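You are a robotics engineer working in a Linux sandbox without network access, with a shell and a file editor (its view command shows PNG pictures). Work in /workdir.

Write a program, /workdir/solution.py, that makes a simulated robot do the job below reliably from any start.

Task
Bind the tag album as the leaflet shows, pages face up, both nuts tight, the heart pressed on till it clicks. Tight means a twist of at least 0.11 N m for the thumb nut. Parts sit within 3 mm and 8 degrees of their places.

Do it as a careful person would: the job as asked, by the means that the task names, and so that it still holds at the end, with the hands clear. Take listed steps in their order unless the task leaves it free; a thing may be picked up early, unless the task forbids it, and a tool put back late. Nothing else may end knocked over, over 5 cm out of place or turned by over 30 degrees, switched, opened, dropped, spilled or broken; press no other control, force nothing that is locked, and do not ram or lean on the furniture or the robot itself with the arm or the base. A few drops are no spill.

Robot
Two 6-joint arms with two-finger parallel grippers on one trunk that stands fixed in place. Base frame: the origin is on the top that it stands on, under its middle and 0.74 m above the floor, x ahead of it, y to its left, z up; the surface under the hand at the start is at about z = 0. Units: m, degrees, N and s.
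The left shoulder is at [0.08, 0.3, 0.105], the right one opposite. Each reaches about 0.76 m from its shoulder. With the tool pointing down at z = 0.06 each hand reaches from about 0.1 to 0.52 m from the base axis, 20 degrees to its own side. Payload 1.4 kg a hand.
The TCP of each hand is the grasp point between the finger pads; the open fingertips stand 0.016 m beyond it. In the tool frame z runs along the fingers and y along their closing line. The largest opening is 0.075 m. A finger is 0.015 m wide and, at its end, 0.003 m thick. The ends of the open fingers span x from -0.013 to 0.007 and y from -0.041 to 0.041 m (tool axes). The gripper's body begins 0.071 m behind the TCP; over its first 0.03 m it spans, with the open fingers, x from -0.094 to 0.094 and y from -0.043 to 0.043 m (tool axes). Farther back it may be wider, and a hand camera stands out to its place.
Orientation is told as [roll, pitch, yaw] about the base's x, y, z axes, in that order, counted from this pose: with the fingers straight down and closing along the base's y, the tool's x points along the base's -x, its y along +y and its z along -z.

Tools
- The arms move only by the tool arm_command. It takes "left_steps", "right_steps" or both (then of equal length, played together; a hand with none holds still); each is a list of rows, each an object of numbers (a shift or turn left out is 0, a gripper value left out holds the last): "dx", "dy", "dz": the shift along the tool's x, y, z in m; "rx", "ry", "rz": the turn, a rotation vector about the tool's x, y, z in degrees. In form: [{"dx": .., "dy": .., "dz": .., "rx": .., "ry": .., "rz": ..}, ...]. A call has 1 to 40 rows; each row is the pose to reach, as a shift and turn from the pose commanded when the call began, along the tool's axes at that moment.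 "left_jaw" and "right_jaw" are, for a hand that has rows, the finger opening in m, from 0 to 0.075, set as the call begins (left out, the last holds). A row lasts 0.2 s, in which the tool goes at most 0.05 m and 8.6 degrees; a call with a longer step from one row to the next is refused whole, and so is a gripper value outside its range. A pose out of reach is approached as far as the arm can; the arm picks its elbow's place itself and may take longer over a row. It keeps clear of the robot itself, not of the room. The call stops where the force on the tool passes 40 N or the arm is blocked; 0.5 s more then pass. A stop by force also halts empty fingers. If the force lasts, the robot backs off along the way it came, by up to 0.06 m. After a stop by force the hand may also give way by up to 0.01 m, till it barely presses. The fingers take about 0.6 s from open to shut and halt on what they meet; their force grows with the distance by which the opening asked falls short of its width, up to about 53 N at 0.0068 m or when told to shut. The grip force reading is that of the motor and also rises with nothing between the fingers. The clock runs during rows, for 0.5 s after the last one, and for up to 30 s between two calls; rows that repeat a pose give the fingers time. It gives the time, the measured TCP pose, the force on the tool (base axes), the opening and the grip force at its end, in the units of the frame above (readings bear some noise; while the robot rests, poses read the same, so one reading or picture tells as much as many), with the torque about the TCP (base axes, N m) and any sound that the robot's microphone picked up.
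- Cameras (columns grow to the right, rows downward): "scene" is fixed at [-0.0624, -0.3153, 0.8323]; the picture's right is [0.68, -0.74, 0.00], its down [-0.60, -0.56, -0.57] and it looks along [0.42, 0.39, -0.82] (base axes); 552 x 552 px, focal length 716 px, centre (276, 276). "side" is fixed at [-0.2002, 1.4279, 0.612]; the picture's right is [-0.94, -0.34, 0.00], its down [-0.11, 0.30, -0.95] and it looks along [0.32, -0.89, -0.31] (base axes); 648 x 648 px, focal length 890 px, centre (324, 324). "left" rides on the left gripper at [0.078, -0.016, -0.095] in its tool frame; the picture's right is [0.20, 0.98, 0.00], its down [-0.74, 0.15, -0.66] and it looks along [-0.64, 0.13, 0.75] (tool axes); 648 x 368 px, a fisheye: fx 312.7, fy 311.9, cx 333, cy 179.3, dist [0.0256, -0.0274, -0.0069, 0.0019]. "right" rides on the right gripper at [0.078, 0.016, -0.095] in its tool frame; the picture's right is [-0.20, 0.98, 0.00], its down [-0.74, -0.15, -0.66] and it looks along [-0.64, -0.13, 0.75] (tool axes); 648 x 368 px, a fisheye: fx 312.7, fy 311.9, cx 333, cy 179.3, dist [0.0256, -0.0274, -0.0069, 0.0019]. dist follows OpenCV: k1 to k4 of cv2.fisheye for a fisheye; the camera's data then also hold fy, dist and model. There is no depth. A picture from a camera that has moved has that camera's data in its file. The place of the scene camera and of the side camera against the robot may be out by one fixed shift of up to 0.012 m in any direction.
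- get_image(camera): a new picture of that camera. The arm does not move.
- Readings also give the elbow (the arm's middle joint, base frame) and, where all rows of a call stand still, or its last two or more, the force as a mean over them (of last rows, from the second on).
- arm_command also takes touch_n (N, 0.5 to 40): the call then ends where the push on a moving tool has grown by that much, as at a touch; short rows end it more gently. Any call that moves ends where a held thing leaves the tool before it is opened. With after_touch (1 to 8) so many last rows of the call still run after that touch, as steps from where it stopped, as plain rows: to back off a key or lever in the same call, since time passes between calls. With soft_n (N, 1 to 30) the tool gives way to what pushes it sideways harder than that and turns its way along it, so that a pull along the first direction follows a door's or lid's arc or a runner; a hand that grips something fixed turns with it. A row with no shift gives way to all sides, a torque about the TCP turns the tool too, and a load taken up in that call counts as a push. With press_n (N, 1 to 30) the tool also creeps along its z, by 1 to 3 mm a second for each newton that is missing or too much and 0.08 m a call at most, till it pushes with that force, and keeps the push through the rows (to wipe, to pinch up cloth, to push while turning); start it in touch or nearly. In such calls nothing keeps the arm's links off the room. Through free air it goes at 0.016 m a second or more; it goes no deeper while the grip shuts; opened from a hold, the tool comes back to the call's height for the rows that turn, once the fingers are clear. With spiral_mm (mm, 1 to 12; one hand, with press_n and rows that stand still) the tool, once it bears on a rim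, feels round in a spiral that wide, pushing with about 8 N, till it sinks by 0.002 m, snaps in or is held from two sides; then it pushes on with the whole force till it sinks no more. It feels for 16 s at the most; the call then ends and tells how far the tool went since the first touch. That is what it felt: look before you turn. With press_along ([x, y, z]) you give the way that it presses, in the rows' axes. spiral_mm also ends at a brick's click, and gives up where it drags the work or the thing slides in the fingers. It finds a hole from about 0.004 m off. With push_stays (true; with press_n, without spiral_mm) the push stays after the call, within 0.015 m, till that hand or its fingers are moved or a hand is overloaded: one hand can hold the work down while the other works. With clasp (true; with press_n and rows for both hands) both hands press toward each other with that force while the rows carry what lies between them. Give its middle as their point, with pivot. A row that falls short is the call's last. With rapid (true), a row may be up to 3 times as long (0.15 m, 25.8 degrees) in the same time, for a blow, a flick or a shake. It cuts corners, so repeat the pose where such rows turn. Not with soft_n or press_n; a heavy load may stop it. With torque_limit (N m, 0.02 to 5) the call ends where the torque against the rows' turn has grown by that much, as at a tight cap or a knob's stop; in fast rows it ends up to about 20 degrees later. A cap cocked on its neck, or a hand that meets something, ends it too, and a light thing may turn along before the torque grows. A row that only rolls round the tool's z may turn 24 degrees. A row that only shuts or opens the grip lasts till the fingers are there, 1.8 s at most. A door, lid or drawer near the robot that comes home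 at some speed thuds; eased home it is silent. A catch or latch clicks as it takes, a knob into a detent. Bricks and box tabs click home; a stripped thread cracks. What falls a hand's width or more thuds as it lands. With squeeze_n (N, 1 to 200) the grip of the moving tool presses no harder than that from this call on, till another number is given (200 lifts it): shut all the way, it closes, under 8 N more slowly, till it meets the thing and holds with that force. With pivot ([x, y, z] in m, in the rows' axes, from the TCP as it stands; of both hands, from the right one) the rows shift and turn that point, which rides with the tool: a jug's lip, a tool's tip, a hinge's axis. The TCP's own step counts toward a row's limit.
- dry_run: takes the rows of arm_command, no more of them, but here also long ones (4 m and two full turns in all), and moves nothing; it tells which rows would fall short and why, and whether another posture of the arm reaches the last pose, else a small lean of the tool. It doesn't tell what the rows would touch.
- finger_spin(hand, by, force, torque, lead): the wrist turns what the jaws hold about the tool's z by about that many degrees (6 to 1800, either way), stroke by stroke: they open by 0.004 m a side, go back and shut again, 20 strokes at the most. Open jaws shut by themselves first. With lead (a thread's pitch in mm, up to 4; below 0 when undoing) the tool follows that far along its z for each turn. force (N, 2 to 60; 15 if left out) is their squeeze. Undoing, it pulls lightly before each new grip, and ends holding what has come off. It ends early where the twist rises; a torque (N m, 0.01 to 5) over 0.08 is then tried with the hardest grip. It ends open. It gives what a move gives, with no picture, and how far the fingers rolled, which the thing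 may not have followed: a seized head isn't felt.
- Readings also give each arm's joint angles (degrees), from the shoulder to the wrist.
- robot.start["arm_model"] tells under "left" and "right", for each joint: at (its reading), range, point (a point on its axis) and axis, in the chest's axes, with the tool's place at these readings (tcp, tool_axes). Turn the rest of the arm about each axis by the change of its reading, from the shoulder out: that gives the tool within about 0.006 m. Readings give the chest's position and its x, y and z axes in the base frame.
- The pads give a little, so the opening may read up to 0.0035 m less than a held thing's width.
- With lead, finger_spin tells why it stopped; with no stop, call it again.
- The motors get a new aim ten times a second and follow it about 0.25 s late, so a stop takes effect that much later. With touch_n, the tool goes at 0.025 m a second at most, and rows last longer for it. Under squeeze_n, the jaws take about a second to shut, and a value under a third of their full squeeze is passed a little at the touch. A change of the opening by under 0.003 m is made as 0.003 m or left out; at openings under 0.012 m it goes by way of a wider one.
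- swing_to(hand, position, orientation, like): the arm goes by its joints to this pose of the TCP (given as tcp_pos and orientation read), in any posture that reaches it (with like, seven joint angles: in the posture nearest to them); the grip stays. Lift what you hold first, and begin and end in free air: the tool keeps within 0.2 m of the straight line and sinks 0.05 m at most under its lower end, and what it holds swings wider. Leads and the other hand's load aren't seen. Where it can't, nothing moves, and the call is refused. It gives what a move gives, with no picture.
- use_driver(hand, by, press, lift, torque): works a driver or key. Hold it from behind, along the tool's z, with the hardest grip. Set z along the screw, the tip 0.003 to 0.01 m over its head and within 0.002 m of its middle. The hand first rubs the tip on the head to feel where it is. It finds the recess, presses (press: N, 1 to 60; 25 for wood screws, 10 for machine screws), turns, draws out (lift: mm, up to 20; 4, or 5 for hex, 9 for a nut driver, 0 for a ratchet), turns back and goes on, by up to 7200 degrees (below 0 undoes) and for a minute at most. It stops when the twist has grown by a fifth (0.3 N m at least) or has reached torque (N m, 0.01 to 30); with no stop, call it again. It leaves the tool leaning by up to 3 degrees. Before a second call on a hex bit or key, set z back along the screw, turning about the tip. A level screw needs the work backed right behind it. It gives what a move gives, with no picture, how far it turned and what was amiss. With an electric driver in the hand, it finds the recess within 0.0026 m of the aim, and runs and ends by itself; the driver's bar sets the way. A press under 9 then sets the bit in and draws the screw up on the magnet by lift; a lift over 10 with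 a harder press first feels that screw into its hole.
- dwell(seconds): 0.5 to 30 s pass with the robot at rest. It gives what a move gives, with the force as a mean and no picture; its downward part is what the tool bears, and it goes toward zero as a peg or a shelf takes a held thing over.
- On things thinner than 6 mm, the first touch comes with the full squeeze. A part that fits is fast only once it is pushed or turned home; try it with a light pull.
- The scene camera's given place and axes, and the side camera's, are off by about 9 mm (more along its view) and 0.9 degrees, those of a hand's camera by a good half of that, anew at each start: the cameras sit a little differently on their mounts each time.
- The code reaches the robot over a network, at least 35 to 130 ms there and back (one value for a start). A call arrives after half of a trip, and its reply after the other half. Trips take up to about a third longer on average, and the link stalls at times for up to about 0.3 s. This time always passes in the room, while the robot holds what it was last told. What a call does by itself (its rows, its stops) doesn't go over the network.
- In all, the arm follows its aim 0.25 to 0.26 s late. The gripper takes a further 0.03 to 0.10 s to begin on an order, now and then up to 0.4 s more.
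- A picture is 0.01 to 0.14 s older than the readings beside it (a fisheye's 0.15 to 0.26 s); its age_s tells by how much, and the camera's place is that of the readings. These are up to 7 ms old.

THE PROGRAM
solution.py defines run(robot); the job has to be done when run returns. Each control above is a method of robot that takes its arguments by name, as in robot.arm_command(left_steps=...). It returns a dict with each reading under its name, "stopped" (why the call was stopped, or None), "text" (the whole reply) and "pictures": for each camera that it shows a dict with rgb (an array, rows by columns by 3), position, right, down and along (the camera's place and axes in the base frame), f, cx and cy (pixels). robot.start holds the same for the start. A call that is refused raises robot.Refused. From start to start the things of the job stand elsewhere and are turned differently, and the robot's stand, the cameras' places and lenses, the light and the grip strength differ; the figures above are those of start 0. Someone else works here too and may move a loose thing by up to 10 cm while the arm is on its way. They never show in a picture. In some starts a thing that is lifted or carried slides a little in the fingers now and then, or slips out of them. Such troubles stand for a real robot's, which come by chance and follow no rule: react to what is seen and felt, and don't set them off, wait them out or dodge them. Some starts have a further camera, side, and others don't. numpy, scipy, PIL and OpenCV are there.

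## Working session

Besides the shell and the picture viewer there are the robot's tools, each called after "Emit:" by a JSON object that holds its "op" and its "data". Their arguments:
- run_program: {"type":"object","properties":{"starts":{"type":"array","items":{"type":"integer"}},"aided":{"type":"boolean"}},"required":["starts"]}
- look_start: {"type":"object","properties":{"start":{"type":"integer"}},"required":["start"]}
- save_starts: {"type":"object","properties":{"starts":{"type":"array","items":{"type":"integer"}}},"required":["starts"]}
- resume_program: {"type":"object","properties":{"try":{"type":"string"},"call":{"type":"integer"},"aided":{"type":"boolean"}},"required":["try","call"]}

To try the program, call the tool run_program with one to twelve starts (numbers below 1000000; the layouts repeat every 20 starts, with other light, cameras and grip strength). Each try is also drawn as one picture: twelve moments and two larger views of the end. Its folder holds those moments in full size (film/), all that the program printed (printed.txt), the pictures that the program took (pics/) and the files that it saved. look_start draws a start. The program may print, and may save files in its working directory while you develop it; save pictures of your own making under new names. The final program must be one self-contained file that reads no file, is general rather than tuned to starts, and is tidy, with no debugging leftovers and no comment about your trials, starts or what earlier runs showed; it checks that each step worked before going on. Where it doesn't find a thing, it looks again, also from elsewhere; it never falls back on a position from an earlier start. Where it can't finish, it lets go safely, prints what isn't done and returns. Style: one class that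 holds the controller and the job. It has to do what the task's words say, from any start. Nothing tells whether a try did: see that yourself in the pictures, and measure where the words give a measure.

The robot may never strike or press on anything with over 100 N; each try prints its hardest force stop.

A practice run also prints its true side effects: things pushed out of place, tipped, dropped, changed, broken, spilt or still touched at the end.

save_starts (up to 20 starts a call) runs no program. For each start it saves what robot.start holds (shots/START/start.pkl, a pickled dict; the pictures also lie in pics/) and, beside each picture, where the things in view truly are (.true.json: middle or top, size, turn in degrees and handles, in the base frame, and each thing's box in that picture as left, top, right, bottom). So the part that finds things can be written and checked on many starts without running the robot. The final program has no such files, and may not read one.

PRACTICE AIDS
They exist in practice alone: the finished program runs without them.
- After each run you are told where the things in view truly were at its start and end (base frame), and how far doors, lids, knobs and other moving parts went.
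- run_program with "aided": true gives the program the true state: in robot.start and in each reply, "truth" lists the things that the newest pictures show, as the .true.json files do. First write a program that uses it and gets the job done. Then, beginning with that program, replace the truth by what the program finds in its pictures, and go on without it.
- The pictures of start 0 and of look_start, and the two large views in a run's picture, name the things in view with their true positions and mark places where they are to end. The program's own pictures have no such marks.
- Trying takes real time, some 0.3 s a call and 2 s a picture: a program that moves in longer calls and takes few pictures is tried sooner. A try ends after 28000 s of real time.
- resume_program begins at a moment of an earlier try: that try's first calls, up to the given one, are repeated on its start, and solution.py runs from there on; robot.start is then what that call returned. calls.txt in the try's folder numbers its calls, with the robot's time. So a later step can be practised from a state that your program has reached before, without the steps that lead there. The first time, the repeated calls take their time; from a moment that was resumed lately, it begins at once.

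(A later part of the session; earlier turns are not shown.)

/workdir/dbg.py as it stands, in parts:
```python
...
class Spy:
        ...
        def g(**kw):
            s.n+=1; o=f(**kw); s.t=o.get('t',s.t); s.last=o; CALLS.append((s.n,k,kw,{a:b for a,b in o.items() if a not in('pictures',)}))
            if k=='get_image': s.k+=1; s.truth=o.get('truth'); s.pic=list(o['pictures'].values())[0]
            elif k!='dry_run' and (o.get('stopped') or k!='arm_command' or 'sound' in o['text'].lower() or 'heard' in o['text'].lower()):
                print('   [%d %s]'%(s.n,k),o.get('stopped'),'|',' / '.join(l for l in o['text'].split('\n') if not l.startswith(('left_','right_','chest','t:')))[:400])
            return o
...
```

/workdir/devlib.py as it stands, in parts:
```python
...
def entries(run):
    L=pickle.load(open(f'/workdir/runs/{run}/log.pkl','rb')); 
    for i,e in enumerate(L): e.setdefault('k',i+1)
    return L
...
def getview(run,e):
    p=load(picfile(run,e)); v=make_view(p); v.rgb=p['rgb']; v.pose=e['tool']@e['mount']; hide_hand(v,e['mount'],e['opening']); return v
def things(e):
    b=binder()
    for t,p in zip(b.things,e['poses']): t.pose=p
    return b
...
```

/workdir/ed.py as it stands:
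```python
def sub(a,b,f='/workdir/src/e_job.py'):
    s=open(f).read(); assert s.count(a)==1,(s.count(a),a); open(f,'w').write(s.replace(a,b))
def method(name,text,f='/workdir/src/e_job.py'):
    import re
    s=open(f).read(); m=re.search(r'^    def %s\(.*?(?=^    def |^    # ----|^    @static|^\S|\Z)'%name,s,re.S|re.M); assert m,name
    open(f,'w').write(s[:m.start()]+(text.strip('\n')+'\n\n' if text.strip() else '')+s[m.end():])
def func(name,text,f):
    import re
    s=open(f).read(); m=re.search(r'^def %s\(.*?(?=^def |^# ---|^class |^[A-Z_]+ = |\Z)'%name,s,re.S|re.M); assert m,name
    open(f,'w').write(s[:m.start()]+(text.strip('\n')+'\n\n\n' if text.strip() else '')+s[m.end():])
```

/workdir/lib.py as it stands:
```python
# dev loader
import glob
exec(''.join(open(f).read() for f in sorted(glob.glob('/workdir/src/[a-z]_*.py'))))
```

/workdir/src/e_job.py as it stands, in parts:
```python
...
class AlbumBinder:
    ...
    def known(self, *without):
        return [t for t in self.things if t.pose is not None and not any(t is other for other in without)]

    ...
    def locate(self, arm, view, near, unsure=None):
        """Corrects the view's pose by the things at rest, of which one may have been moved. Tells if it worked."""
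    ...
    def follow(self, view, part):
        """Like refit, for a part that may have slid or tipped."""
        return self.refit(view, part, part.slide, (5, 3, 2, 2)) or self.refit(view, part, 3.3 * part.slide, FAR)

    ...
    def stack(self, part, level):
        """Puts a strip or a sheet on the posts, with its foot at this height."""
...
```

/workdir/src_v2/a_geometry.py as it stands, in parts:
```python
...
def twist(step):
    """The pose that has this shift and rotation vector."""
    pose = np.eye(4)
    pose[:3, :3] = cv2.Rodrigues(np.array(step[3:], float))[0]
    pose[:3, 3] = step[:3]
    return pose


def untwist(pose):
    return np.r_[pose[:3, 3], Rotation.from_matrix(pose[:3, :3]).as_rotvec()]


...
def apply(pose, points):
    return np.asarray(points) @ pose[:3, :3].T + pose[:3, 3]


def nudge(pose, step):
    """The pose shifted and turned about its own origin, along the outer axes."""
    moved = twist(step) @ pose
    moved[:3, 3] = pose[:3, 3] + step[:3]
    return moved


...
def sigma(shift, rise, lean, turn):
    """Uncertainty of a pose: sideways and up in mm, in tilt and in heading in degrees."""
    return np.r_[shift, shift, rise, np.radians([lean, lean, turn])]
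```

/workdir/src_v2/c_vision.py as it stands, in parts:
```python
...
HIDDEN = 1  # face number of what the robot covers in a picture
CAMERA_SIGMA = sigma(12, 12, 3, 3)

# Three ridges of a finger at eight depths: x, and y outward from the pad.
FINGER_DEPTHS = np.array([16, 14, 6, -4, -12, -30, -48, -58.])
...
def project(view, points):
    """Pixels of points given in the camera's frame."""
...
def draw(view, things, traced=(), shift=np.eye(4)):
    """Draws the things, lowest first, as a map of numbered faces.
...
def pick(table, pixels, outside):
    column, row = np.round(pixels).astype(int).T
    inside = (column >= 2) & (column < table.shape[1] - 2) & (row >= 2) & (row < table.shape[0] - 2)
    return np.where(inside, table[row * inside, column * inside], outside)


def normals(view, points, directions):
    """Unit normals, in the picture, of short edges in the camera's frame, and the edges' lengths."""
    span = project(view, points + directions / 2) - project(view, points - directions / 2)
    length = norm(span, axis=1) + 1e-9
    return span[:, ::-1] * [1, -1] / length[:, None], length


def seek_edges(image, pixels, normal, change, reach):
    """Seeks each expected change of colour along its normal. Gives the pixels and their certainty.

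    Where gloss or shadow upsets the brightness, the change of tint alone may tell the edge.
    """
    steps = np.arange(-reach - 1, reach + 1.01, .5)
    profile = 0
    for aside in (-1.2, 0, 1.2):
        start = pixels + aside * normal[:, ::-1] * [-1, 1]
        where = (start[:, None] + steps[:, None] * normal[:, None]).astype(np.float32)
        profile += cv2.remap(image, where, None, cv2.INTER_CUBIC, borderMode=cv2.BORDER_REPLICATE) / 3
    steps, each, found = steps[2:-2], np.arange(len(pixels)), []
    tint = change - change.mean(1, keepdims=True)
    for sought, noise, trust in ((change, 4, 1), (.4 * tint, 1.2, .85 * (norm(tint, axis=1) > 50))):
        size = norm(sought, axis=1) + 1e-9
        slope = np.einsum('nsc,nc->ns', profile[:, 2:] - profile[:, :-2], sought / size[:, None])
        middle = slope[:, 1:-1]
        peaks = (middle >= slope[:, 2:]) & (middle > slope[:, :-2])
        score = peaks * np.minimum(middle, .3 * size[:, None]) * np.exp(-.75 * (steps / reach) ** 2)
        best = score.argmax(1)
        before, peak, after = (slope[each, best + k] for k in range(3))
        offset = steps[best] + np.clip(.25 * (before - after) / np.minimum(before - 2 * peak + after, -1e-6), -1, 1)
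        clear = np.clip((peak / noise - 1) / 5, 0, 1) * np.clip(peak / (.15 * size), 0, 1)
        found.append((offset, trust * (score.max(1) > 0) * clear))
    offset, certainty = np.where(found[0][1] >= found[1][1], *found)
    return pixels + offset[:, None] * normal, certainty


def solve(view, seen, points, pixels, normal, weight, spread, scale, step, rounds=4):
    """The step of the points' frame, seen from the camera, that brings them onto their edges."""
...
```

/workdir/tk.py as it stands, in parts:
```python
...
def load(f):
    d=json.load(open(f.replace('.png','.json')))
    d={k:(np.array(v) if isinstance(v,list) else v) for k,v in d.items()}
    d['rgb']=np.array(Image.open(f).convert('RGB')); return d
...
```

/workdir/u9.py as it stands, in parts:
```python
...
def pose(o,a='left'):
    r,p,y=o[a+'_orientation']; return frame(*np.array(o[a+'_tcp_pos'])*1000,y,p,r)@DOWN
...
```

View /workdir/v/a.png

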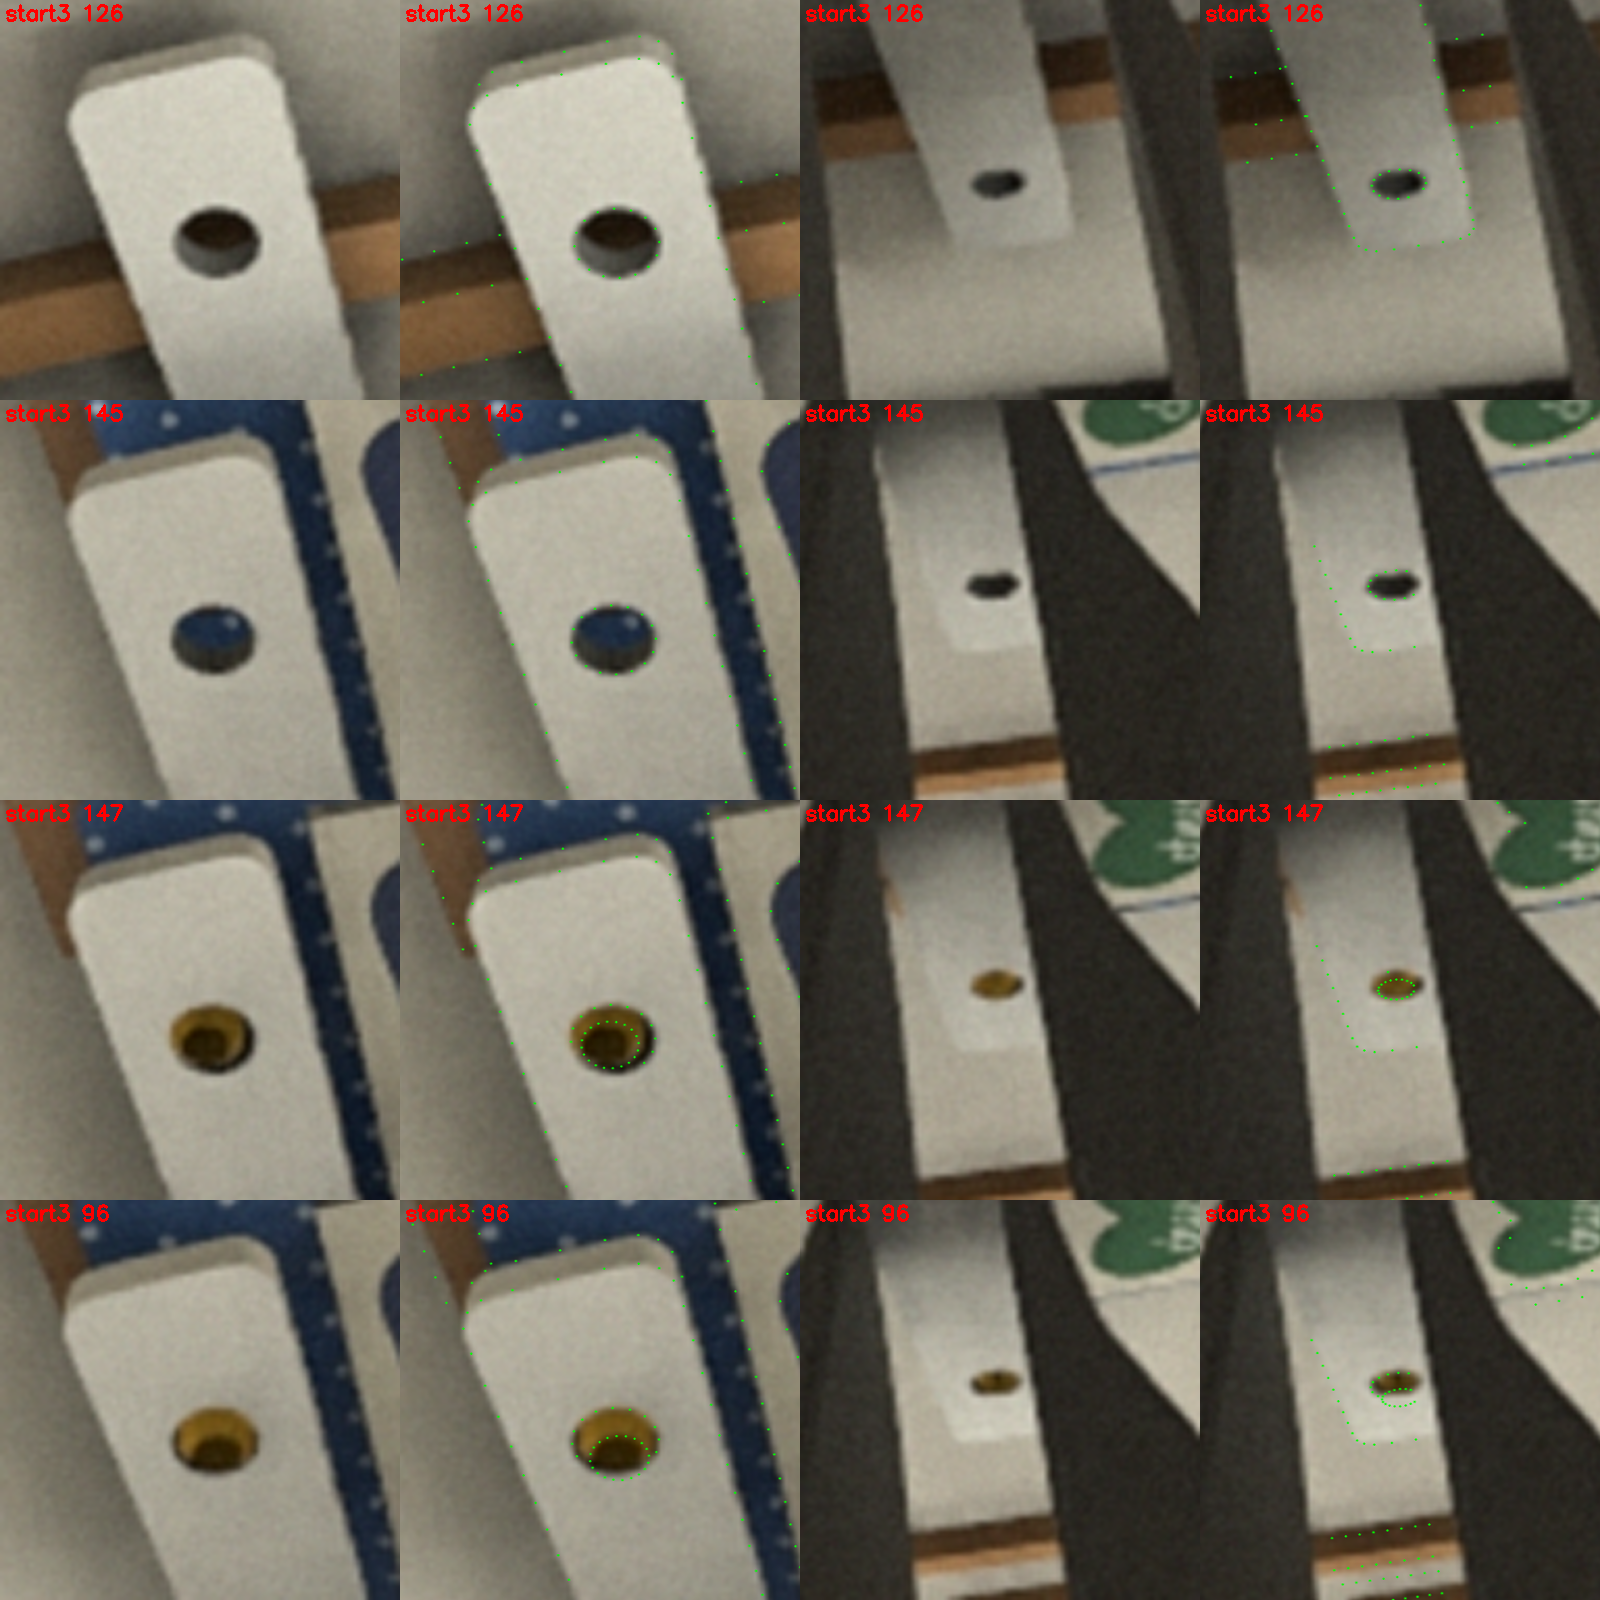

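```bash
cd /workdir; cat > sb.py <<'E'
from devlib import *
import sys,pickle
runs='031_start1 031_start4 031_start8 033_start2 033_start3 033_start6 033_start7 033_start15'.split()
for run in runs:
    E=entries(run); C={n:(k,kw,o) for n,k,kw,o in pickle.load(open(f'runs/{run}/calls.pkl','rb'))}
    B=[t for t in pickle.load(open(f'shots/{run.split("start")[1]}/start.pkl','rb')).get('truth',[]) if 'board' in t['name']]
    for a,c in zip(E,E[1:]):
        h=c['held']
        if h is None or a['held'] is not None or h>12: continue
        v=getview(run,a); b=things(a); t=b.things[h]; P=t.pose
        sh,ag,vis=fit(v,b.known(),[t],t.pose,sigma(3,3,3,3),(5,3,2,2)); Q=sh@P
        d=gap(P,Q); d=np.r_[P[:3,:3].T@d[:3],np.degrees(P[:3,:3].T@d[3:])]
        g0=inv(P)@a['tool']; g=gap(g0,c['grip'])
        print(run[4:],a['n'],a['arm'][0],h,'free-fit minus seat',d.round(1),'grip change at first look',g[:3].round(1),np.degrees(g[3:]).round(1), 'cam',apply(inv(P),v.pose[:3,3]).round(0))
E
python sb.py | sort -k4,4n | cut -c1-200
```

```text
start1 17 l 5 free-fit minus seat [-0.   0.1  0.1  0.1 -0.1  0. ] grip change at first look [ 0.2  0.3 -1.2] [0.1 0.1 0.1] cam [-18.  80. 116.]
start15 25 r 5 free-fit minus seat [ 0.   0.1  0.2  0.2  0.1 -0. ] grip change at first look [-0.3 -0.1 -0.1] [-0.2 -0.8  0.1] cam [ 20.  81. 123.]
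start2 17 l 5 free-fit minus seat [-0.   0.1  0.2  0.2 -0.3  0. ] grip change at first look [ 0.2 -0.1  0.1] [-0.1 -0.   0.4] cam [-20.  81. 117.]
start3 17 l 5 free-fit minus seat [-0.   0.1  0.2  0.2 -0.3  0. ] grip change at first look [-0.5 -0.1 -0.1] [-0.2  0.4 -0.2] cam [-14.  79. 117.]
start4 19 l 5 free-fit minus seat [-0.   0.1  0.3  0.3 -0.9  0.1] grip change at first look [0.4 0.1 0.3] [0.1 0.6 0. ] cam [-17.  74. 111.]
start6 18 r 5 free-fit minus seat [ 0.   0.   0.   0.1 -0.  -0. ] grip change at first look [ 0.2 -0.4 -0.2] [-0.4 -0.3 -0. ] cam [ 11.  66. 100.]
start7 23 l 5 free-fit minus seat [-0.   0.1  0.1  0.1  0.4  0. ] grip change at first look [ 0.  -0.3  1.3] [-0.1 -0.3  0.1] cam [-18. 104.  97.]
start8 18 r 5 free-fit minus seat [-0.  -0.  -0.1  0.1  0.3 -0. ] grip change at first look [ 0.  -0.7 -0.6] [-0.2 -0.7  0. ] cam [ 20.  78. 113.]
start1 65 l 6 free-fit minus seat [-0.1  0.3  0.3  0.2 -0.1  0.1] grip change at first look [-0.6 -0.6  0.8] [-0.4  0.1 -0. ] cam [-18.  94. 115.]
start2 67 l 6 free-fit minus seat [-0.   0.1  0.1  0.1 -0.2  0. ] grip change at first look [ 0.4 -0.2 -0.2] [0.1 0.4 0.2] cam [-20.  81. 117.]
start3 61 l 6 free-fit minus seat [-0.   0.3  0.3  0.2 -0.1  0. ] grip change at first look [ 0.1  0.1 -1. ] [-0.1 -0.2  0.2] cam [-15. 100.  99.]
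start4 77 l 6 free-fit minus seat [-0.   0.2  0.3  0.3 -0.4  0.1] grip change at first look [-0.  -0.1  0.5] [-0.   0.9 -0.2] cam [-16.  74. 112.]
start6 72 r 6 free-fit minus seat [ 0.   0.1  0.1  0.2  0.  -0. ] grip change at first look [-0.1 -0.  -0.1] [-0.3 -0.1  0.1] cam [ 12.  66. 101.]
start7 84 r 6 free-fit minus seat [ 0.1  0.6  0.5  0.5  0.5 -0.1] grip change at first look [ 0.2 -0.2 -0.4] [-0.2  0.1  0.2] cam [13. 99. 96.]
start8 64 r 6 free-fit minus seat [-0.   0.1  0.1  0.2  0.3 -0. ] grip change at first look [-0.2  0.4 -0.1] [-0.1 -0.6 -0.2] cam [ 19.  77. 112.]
start1 117 l 7 free-fit minus seat [-0.1  0.4  0.5  0.2  0.1  0. ] grip change at first look [ 0.  -0.2 -0.3] [0.1 0.2 0.3] cam [-18. 102.  97.]
start3 126 r 7 free-fit minus seat [ 0.1  0.4  0.5  0.3 -0.1 -0.1] grip change at first look [-0.9 -0.3 -0.5] [-0.2 -0.5 -0. ] cam [17. 97. 93.]
start4 210 l 7 free-fit minus seat [-0.  -0.   0.1 -0.1  1.1 -0. ] grip change at first look [-0.6 -0.1  0.8] [-0.3 -2.4 -0.1] cam [ 16. -60. 111.]
start8 112 r 7 free-fit minus seat [ 0.   0.1  0.2  0.2  0.3 -0. ] grip change at first look [-0.2 -0.  -0.2] [-0.  -1.3  0. ] cam [ 20.  77. 112.]
start1 171 l 8 free-fit minus seat [-0.2  0.7  0.5  0.2  0.1  0.1] grip change at first look [-0.7 -0.8  0.4] [-0.1  0.8  0.2] cam [-18. 118.  76.]
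start4 279 r 8 free-fit minus seat [ 0.1  0.5  0.6  0.3  0.1 -0. ] grip change at first look [-0.7 -0.3 -0.4] [-0.2 -0.5 -0.1] cam [ 14. 101.  95.]
start8 175 r 8 free-fit minus seat [ 0.1  0.3  0.5  0.2  0.7 -0. ] grip change at first look [-0.5  0.3 -0.5] [ 0.  -0.9 -0.2] cam [ 20.  92. 112.]
start1 39 l 9 free-fit minus seat [-0.  0.  0.  0. -0.  0.] grip change at first look [ 0.2  0.  -0.1] [-0.  -0.1 -0.1] cam [-18.  60. 113.]
start2 41 l 9 free-fit minus seat [-0.  0.  0.  0.  0.  0.] grip change at first look [-0.6 -0.2 -0.1] [ 0.   0.1 -0.4] cam [-19.  61. 113.]
start3 37 l 9 free-fit minus seat [ 0.  0.  0.  0. -0. -0.] grip change at first look [ 0.4 -0.1 -0.2] [-0.1 -0.2  0.2] cam [-15.  59. 113.]
start4 57 l 9 free-fit minus seat [ 0.   0.   0.   0.  -0.1  0. ] grip change at first look [-0.2 -0.  -0.5] [-0.1 -0.2  0.2] cam [-16.  54. 108.]
start6 51 l 9 free-fit minus seat [-0.  0.  0.  0.  0.  0.] grip change at first look [ 0.3 -0.2  0.1] [ 0.  -0.5  0.3] cam [-18.  57.  92.]
start7 63 l 9 free-fit minus seat [-0.   0.   0.1  0.1 -0.   0. ] grip change at first look [ 0.1 -0.  -0. ] [-0.1 -0.1 -0. ] cam [-19.  62. 114.]
start8 41 l 9 free-fit minus seat [-0.   0.   0.1  0.1  0.   0. ] grip change at first look [ 0.6 -0.2 -0.3] [-0.  -0.7  0.4] cam [-15.  56. 115.]
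start1 91 l 10 free-fit minus seat [-0.  0.  0.  0. -0.  0.] grip change at first look [-0.1 -0.1 -0.2] [ 0.   0.1 -0.3] cam [-19.  60. 113.]
start2 97 l 10 free-fit minus seat [ 0.  -0.   0.1 -0.1 -0.3  0. ] grip change at first look [-0.1  0.1 -0. ] [-0.  -0.1 -0.1] cam [ 21. -48. 138.]
start3 101 l 10 free-fit minus seat [-0. -0. -0. -0.  0.  0.] grip change at first look [ 0.3 -0.1  0.7] [-0.1 -0.3  0.1] cam [-15.  59. 114.]
start4 172 l 10 free-fit minus seat [-0.   0.   0.   0.  -0.1  0. ] grip change at first look [0.5 0.1 0. ] [-0.   0.2 -0.1] cam [-17. -14. 130.]
start4 186 l 10 free-fit minus seat [-0.   0.1  0.1  0.1 -0.1  0. ] grip change at first look [-0.3 -0.2 -0.8] [-0.1  0.2 -0.3] cam [-16.  54. 109.]
start8 91 l 10 free-fit minus seat [-0.   0.   0.   0.   0.1 -0. ] grip change at first look [ 0.1 -0.  -0.3] [-0.  -0.5  0.3] cam [-14.  56. 115.]
start1 143 l 11 free-fit minus seat [-0.   0.   0.   0.  -0.1  0. ] grip change at first look [-0.2 -0.1 -0.3] [ 0.  -0.3  0.1] cam [-19.  60. 113.]
start4 250 l 11 free-fit minus seat [ 0.   0.   0.  -0.  -0.1  0. ] grip change at first look [-0.1 -0.3 -0.2] [ 0.1 -0.1 -0.3] cam [-16.  54. 109.]
start8 154 l 11 free-fit minus seat [-0.  0.  0. -0.  0. -0.] grip change at first look [-0.1 -0.1 -0.2] [ 0.   0.  -0.1] cam [-14.  57. 115.]
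start1 198 l 12 free-fit minus seat [ 0.  -0.  -0.   0.  -0.1  0. ] grip change at first look [ 0.5  0.1 -0.1] [-0.1 -0.4 -0.2] cam [-19. 138.  73.]
start4 312 l 12 free-fit minus seat [-0.   0.1  0.1  0.1  0.1  0. ] grip change at first look [-0.2  0.1 -0.5] [-0.  -0.5 -0.2] cam [-16. 114.  92.]
start8 199 r 12 free-fit minus seat [-0.   0.  -0.  -0.2  0.1 -0. ] grip change at first look [-0.3  0.  -0.2] [0.1 0.1 0.1] cam [-19. -78. 110.]
```

```bash
cd /workdir; cat lib.py | head -20; cat > sb2.py <<'E'
from devlib import *
import lib,sys,pickle
def fit2(view,things,traced,pivot,spread,reaches,bs=.5,gamma=1):
    step=np.zeros(6); bl=0
    img=view.image if gamma==1 else (175*(np.maximum(view.image,0)/175)**gamma).astype(np.float32)
    for reach in reaches:
        shift = pivot @ twist(step) @ inv(pivot)
        drawing = draw(view, things, traced, shift)
        points, directions, face, weight = np.split(drawing.edges, [3, 6, 7], 1)
        seen = inv(view.pose) @ shift
        pixels = project(view, apply(seen, points))
        normal, length = normals(view, apply(seen, points), directions @ seen[:3, :3].T)
        far_a, a, b, far_b = (pick(drawing.faces, pixels + k * normal, HIDDEN) for k in (-2.8, -1.6, 1.6, 2.8))
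        change = drawing.colours[b] - drawing.colours[a]
        weight = weight[:, 0] * np.sqrt(np.minimum(length / 4, 1)) * np.where((a == far_a) & (b == far_b), 1, .4)
        use = ((a == face[:, 0]) != (b == face[:, 0])) & (norm(change, axis=1) > 25) & (weight > 0)
        use &= (np.c_[far_a, a, b, far_b] != HIDDEN).all(1)
        found, certainty = seek_edges(img, pixels[use], normal[use], change[use], reach)
        N=normal[use]; L=view.image.mean(2); Ia,Ib=(pick(L,found+k*N,100) for k in (-2.5,2.5)); c=(Ib-Ia)/(Ib+Ia+1)
        sn=inv(view.pose)@pivot; pts=apply(inv(pivot),points[use]); w=weight[use]*certainty; scale=reach/4; sp=np.r_[spread,bs]
        for _ in range(4):
            moved=apply(twist(step),pts); before=apply(sn,moved); shown=project(view,before)
            miss=((shown-found)*N).sum(1)-bl*c
            pull=np.stack([((project(view,before+.01*ax)-shown)*N).sum(1)*100 for ax in sn[:3,:3].T],1)
            slope=np.c_[pull,np.cross(moved-step[:3],pull),-c]; trust=w**2/(1+(miss/scale)**2)/scale**2
            ch=-np.linalg.solve(slope.T@(slope*trust[:,None])+np.diag(sp**-2),slope.T@(trust*miss)+np.r_[step,bl]/sp**2)
            step=untwist(nudge(twist(step),ch[:6])); bl+=ch[6]
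    return pivot@twist(step)@inv(pivot),bl
if __name__=='__main__':
  cases=[('033_start3',(126,149,153,157)),('033_start7',(84,97,101)),('033_start15',(25,38)),('033_start6',(18,31,35)),('031_start1',(117,128,154,158)),('031_start4',(279,294,265)),('033_start2',(108,))]
  for run,ns in cases:
    E={e['n']:e for e in entries(run)}; C={n:(k,kw,o) for n,k,kw,o in pickle.load(open(f'runs/{run}/calls.pkl','rb'))}
    for n in ns:
        e=E[n]; v=getview(run,e); b=things(e); h=e['held']
        if h is None: h=[x for x in entries(run) if x['n']>n][0]['held']
        t=b.things[h]; s=''
        for bs,g in ((1e-4,1),(1,1),(1e-4,2.2),(1,2.2)):
            sh,bl=fit2(v,b.known(),[t],t.pose,sigma(3,3,3,3),(5,3,2,2),bs,g); Q=sh@t.pose; s+=' | y %.1f z %s b %.2f'%(Q[1,3],apply(Q,t.marks)[:,2].round(1),bl)
        T=[x['centre'][1:] for x in C[n][2]['truth'] if x['centre'][2]>.038 and ('strip' in x['name'] or 'page' in x['name'])]
        print(run[4:],n,h,s,T[-1:] )
E
python sb2.py
```

```text
# dev loader
import glob
exec(''.join(open(f).read() for f in sorted(glob.glob('/workdir/src/[a-z]_*.py'))))
start3 126 7  | y -206.9 z [8.7 8.3] b 0.00 | y -206.9 z [8.7 8.3] b 0.33 | y -206.8 z [8.5 8.2] b -0.00 | y -206.9 z [8.7 8.3] b -0.47 []
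start3 149 7  | y -0.6 z [31.5 30.9] b 0.00 | y -0.4 z [31.2 30.7] b 0.21 | y 0.3 z [30.1 30.2] b -0.00 | y 0.0 z [30.4 30.4] b -0.19 [[0.071, 0.042]]
start3 153 7  | y -0.7 z [31.7 30.9] b 0.00 | y -0.5 z [31.5 30.8] b 0.16 | y 0.1 z [30.5 30.3] b -0.00 | y 0.0 z [30.6 30.4] b -0.12 [[0.071, 0.042]]
start3 157 7  | y -0.7 z [31.4 30.6] b 0.00 | y -0.6 z [31.3 30.6] b 0.08 | y 0.1 z [30.3 30.1] b -0.00 | y -0.0 z [30.5 30.2] b -0.19 [[0.071, 0.042]]
start7 84 6  | y -161.0 z [8.9 8.2] b 0.00 | y -161.0 z [8.2 8.1] b 0.79 | y -160.9 z [7.9 7.9] b -0.00 | y -161.0 z [8.  7.9] b -0.28 []
start7 97 6  | y -0.4 z [31.7 31. ] b 0.00 | y -0.2 z [31.5 30.8] b 0.10 | y 0.6 z [30.2 30.2] b -0.00 | y 0.5 z [30.3 30.3] b -0.15 [[0.021, 0.042]]
start7 101 6  | y -0.5 z [31.9 30.8] b 0.00 | y -0.4 z [31.7 30.8] b 0.07 | y 0.5 z [30.5 30.1] b -0.00 | y 0.4 z [30.7 30.2] b -0.17 [[0.021, 0.042]]
start15 25 5  | y -115.0 z [8.3 8. ] b 0.00 | y -114.9 z [8.3 8. ] b 0.29 | y -114.9 z [8.1 7.9] b -0.00 | y -115.0 z [8.1 7.9] b -0.49 []
start15 38 5  | y 0.0 z [31.7 30.6] b 0.00 | y 0.1 z [31.5 30.5] b 0.13 | y 0.6 z [30.  29.7] b -0.00 | y 0.5 z [30.3 29.9] b -0.18 [[-0.029, 0.042]]
start6 18 5  | y -115.0 z [8.1 7.9] b 0.00 | y -115.0 z [8.1 7.9] b 0.11 | y -114.9 z [7.9 7.9] b -0.00 | y -115.0 z [8.1 7.9] b -0.57 []
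start6 31 5  | y -0.4 z [30.5 30.2] b -0.00 | y -0.5 z [30.6 30.2] b -0.02 | y -0.2 z [29.3 29.7] b -0.00 | y -0.3 z [30.1 30. ] b -0.53 [[-0.03, 0.042]]
start6 35 5  | y -0.5 z [30.6 29.9] b -0.00 | y -0.6 z [30.6 30. ] b -0.18 | y -0.2 z [29.1 29.4] b -0.00 | y -0.5 z [30.4 29.8] b -0.84 [[-0.03, 0.042]]
start1 117 7  | y -207.0 z [8.6 8.4] b 0.00 | y -207.0 z [8.4 8.3] b 0.43 | y -207.1 z [8.3 8.3] b -0.00 | y -207.0 z [8.3 8.3] b -0.40 []
start1 128 7  | y 0.6 z [31.4 30.8] b 0.00 | y 0.6 z [31.4 30.7] b 0.04 | y -0.2 z [30.  29.9] b -0.00 | y 0.2 z [30.7 30.3] b -0.46 [[0.12, 0.042]]
start1 154 11  | y -0.4 z [30. 30.] b 0.00 | y -0.4 z [30. 30.] b 0.07 | y -0.3 z [30.1 30.1] b -0.00 | y -0.5 z [29.9 30. ] b -0.89 [[0.12, 0.043]]
start1 158 11  | y -0.0 z [30.2 30.3] b -0.00 | y -0.0 z [30.2 30.3] b -0.01 | y 0.0 z [30.2 30.2] b -0.00 | y -0.1 z [30.2 30.2] b -0.96 [[0.12, 0.043]]
start4 279 8  | y -252.9 z [8.8 8.4] b 0.00 | y -252.9 z [8.7 8.4] b 0.34 | y -252.9 z [8.3 8.2] b -0.00 | y -252.9 z [8.6 8.3] b -0.52 []
start4 294 8  | y -0.3 z [30.8 30.2] b -0.00 | y -0.3 z [30.8 30.2] b -0.04 | y 0.8 z [29.1 29.4] b -0.00 | y 0.3 z [29.9 29.8] b -0.45 [[0.121, 0.042]]
start4 265 11  | y -0.3 z [30.2 30. ] b 0.00 | y -0.3 z [30.2 30. ] b 0.39 | y -0.3 z [30.1 30. ] b -0.00 | y -0.3 z [30.  29.9] b -0.86 [[0.12, 0.043]]
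start2 108 10  | y -1.5 z [30.3 30.2] b 0.00 | y -1.5 z [30.4 30.2] b 0.09 | y -1.6 z [29.7 29.4] b -0.00 | y -1.5 z [30.3 30.1] b -0.83 [[0.168, 0.042]]
```

```bash
cd /workdir; cat > rp.py <<'E'
# replay held-part looks against the truth
from devlib import *
import lib,sys,pickle,os
from multiprocessing import Pool
BOARD={0:(372,70),1:(322,120),2:(272,170),3:(322,70),4:(272,120),5:(272,120),9:(272,120),12:(272,120),6:(372,-30),7:(372,20),8:(322,20),10:(322,20),18:(322,20),11:(372,120),14:(372,120),13:(322,70),16:(322,70),15:(322,-30),19:(322,170)}
def one(run):
    E=entries(run); C={n:(k,kw,o) for n,k,kw,o in pickle.load(open(f'runs/{run}/calls.pkl','rb'))}; O=np.r_[BOARD[int(run.split('start')[1])%20],10.5]; out=[]
    for e in E:
        h=e['held']
        if h is None or not e['ok'] or e['poses'][h] is None or (run=='031_start8' and e['n']>383): continue
        v=getview(run,e); b=things(e); arm=Record(held=b.things[h],mount=e['mount'],grip=e['grip'])
        ok=b.locate(arm,v,True); t=arm.held; share=b.follow(v,t)
        mid={'spine strip':2,'front cover':4.4,'thumb nut':6,'heart':2}.get(t.name,3.25); c=apply(t.pose,[0,0,mid])+O
        d=min((c-np.array(x['centre'])*1000 for x in C[e['n']][2]['truth']),key=norm)
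        ray=t.pose[:3,3]-v.pose[:3,3]; ray[2]=0; ray/=norm(ray)
        if norm(d)<9: out.append((t.name.split()[-1],ok,share,d@ray,np.cross(ray,d)[2],d[2]))
    return out
if __name__=='__main__':
    runs=sys.argv[1:] or '031_start1 031_start4 031_start8 033_start2 033_start3 033_start6 033_start7 033_start15'.split()
    R=sum(Pool(2).map(one,runs),[])
    for k in ('strip','page','cover','nut','heart'):
        A=np.array([r[1:] for r in R if r[0]==k],float)
        if len(A): print(k,len(A),'located %.3f share %.2f min %.2f'%(A[:,0].mean(),A[:,1].mean(),A[:,1].min()),'away/side/z mean',A[:,2:].mean(0).round(2),'sd',A[:,2:].std(0).round(2))
E
export OMP_NUM_THREADS=1; time python rp.py
cat > /tmp/e3.py <<'E'
from ed import *
sub("""    steps, each, found = steps[2:-2], np.arange(len(pixels)), []
""","""    if reach <= 3:  # blur spreads light, not grey values: bright things would seem too large
        level = profile.mean(1, keepdims=True) + 10
        profile = level * (np.maximum(profile + 10, 0) / level) ** GAMMA / GAMMA
    steps, each, found = steps[2:-2], np.arange(len(pixels)), []
""",'/workdir/src/c_vision.py')
sub("""CAMERA_SIGMA = sigma(12, 12, 3, 3)
""","""CAMERA_SIGMA = sigma(12, 12, 3, 3)
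GAMMA = 2.
""",'/workdir/src/c_vision.py')
E
python /tmp/e3.py; python rp.py;  sed -i 's/^GAMMA = 2./GAMMA = 1.5/' src/c_vision.py; python rp.py
```

```text
strip 171 located 1.000 share 0.82 min 0.59 away/side/z mean [-0.54  0.03  0.68] sd [0.61 0.37 0.61]
page 99 located 1.000 share 0.94 min 0.82 away/side/z mean [ 0.19 -0.26  0.1 ] sd [0.34 0.36 0.32]
cover 21 located 1.000 share 0.77 min 0.69 away/side/z mean [-0.29  0.03  0.28] sd [0.41 0.31 0.38]
nut 28 located 1.000 share 0.88 min 0.77 away/side/z mean [ 0.28 -0.22  0.3 ] sd [0.46 0.53 0.62]
heart 8 located 1.000 share 0.86 min 0.77 away/side/z mean [ 0.06  0.01 -0.02] sd [0.27 0.24 0.61]
strip 171 located 1.000 share 0.82 min 0.58 away/side/z mean [-0.31  0.    0.38] sd [0.45 0.37 0.49]
page 99 located 1.000 share 0.93 min 0.83 away/side/z mean [ 0.12 -0.29  0.25] sd [0.35 0.43 0.37]
cover 21 located 1.000 share 0.77 min 0.68 away/side/z mean [ 0.03  0.06 -0.04] sd [0.46 0.36 0.51]
nut 28 located 1.000 share 0.87 min 0.76 away/side/z mean [-0.04 -0.27  0.89] sd [0.58 0.55 0.97]
heart 8 located 1.000 share 0.84 min 0.74 away/side/z mean [ 0.03 -0.1   0.22] sd [0.31 0.29 0.54]
strip 171 located 1.000 share 0.82 min 0.58 away/side/z mean [-0.43  0.02  0.54] sd [0.51 0.36 0.5 ]
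page 99 located 1.000 share 0.94 min 0.83 away/side/z mean [ 0.17 -0.27  0.16] sd [0.34 0.39 0.34]
cover 21 located 1.000 share 0.78 min 0.69 away/side/z mean [-0.12  0.05  0.12] sd [0.42 0.35 0.43]
nut 28 located 1.000 share 0.87 min 0.77 away/side/z mean [ 0.16 -0.26  0.52] sd [0.49 0.55 0.78]
heart 8 located 1.000 share 0.86 min 0.78 away/side/z mean [ 0.05 -0.01  0.14] sd [0.28 0.26 0.58]
real	0m51.349s
user	1m39.539s
sys	0m0.930s
```

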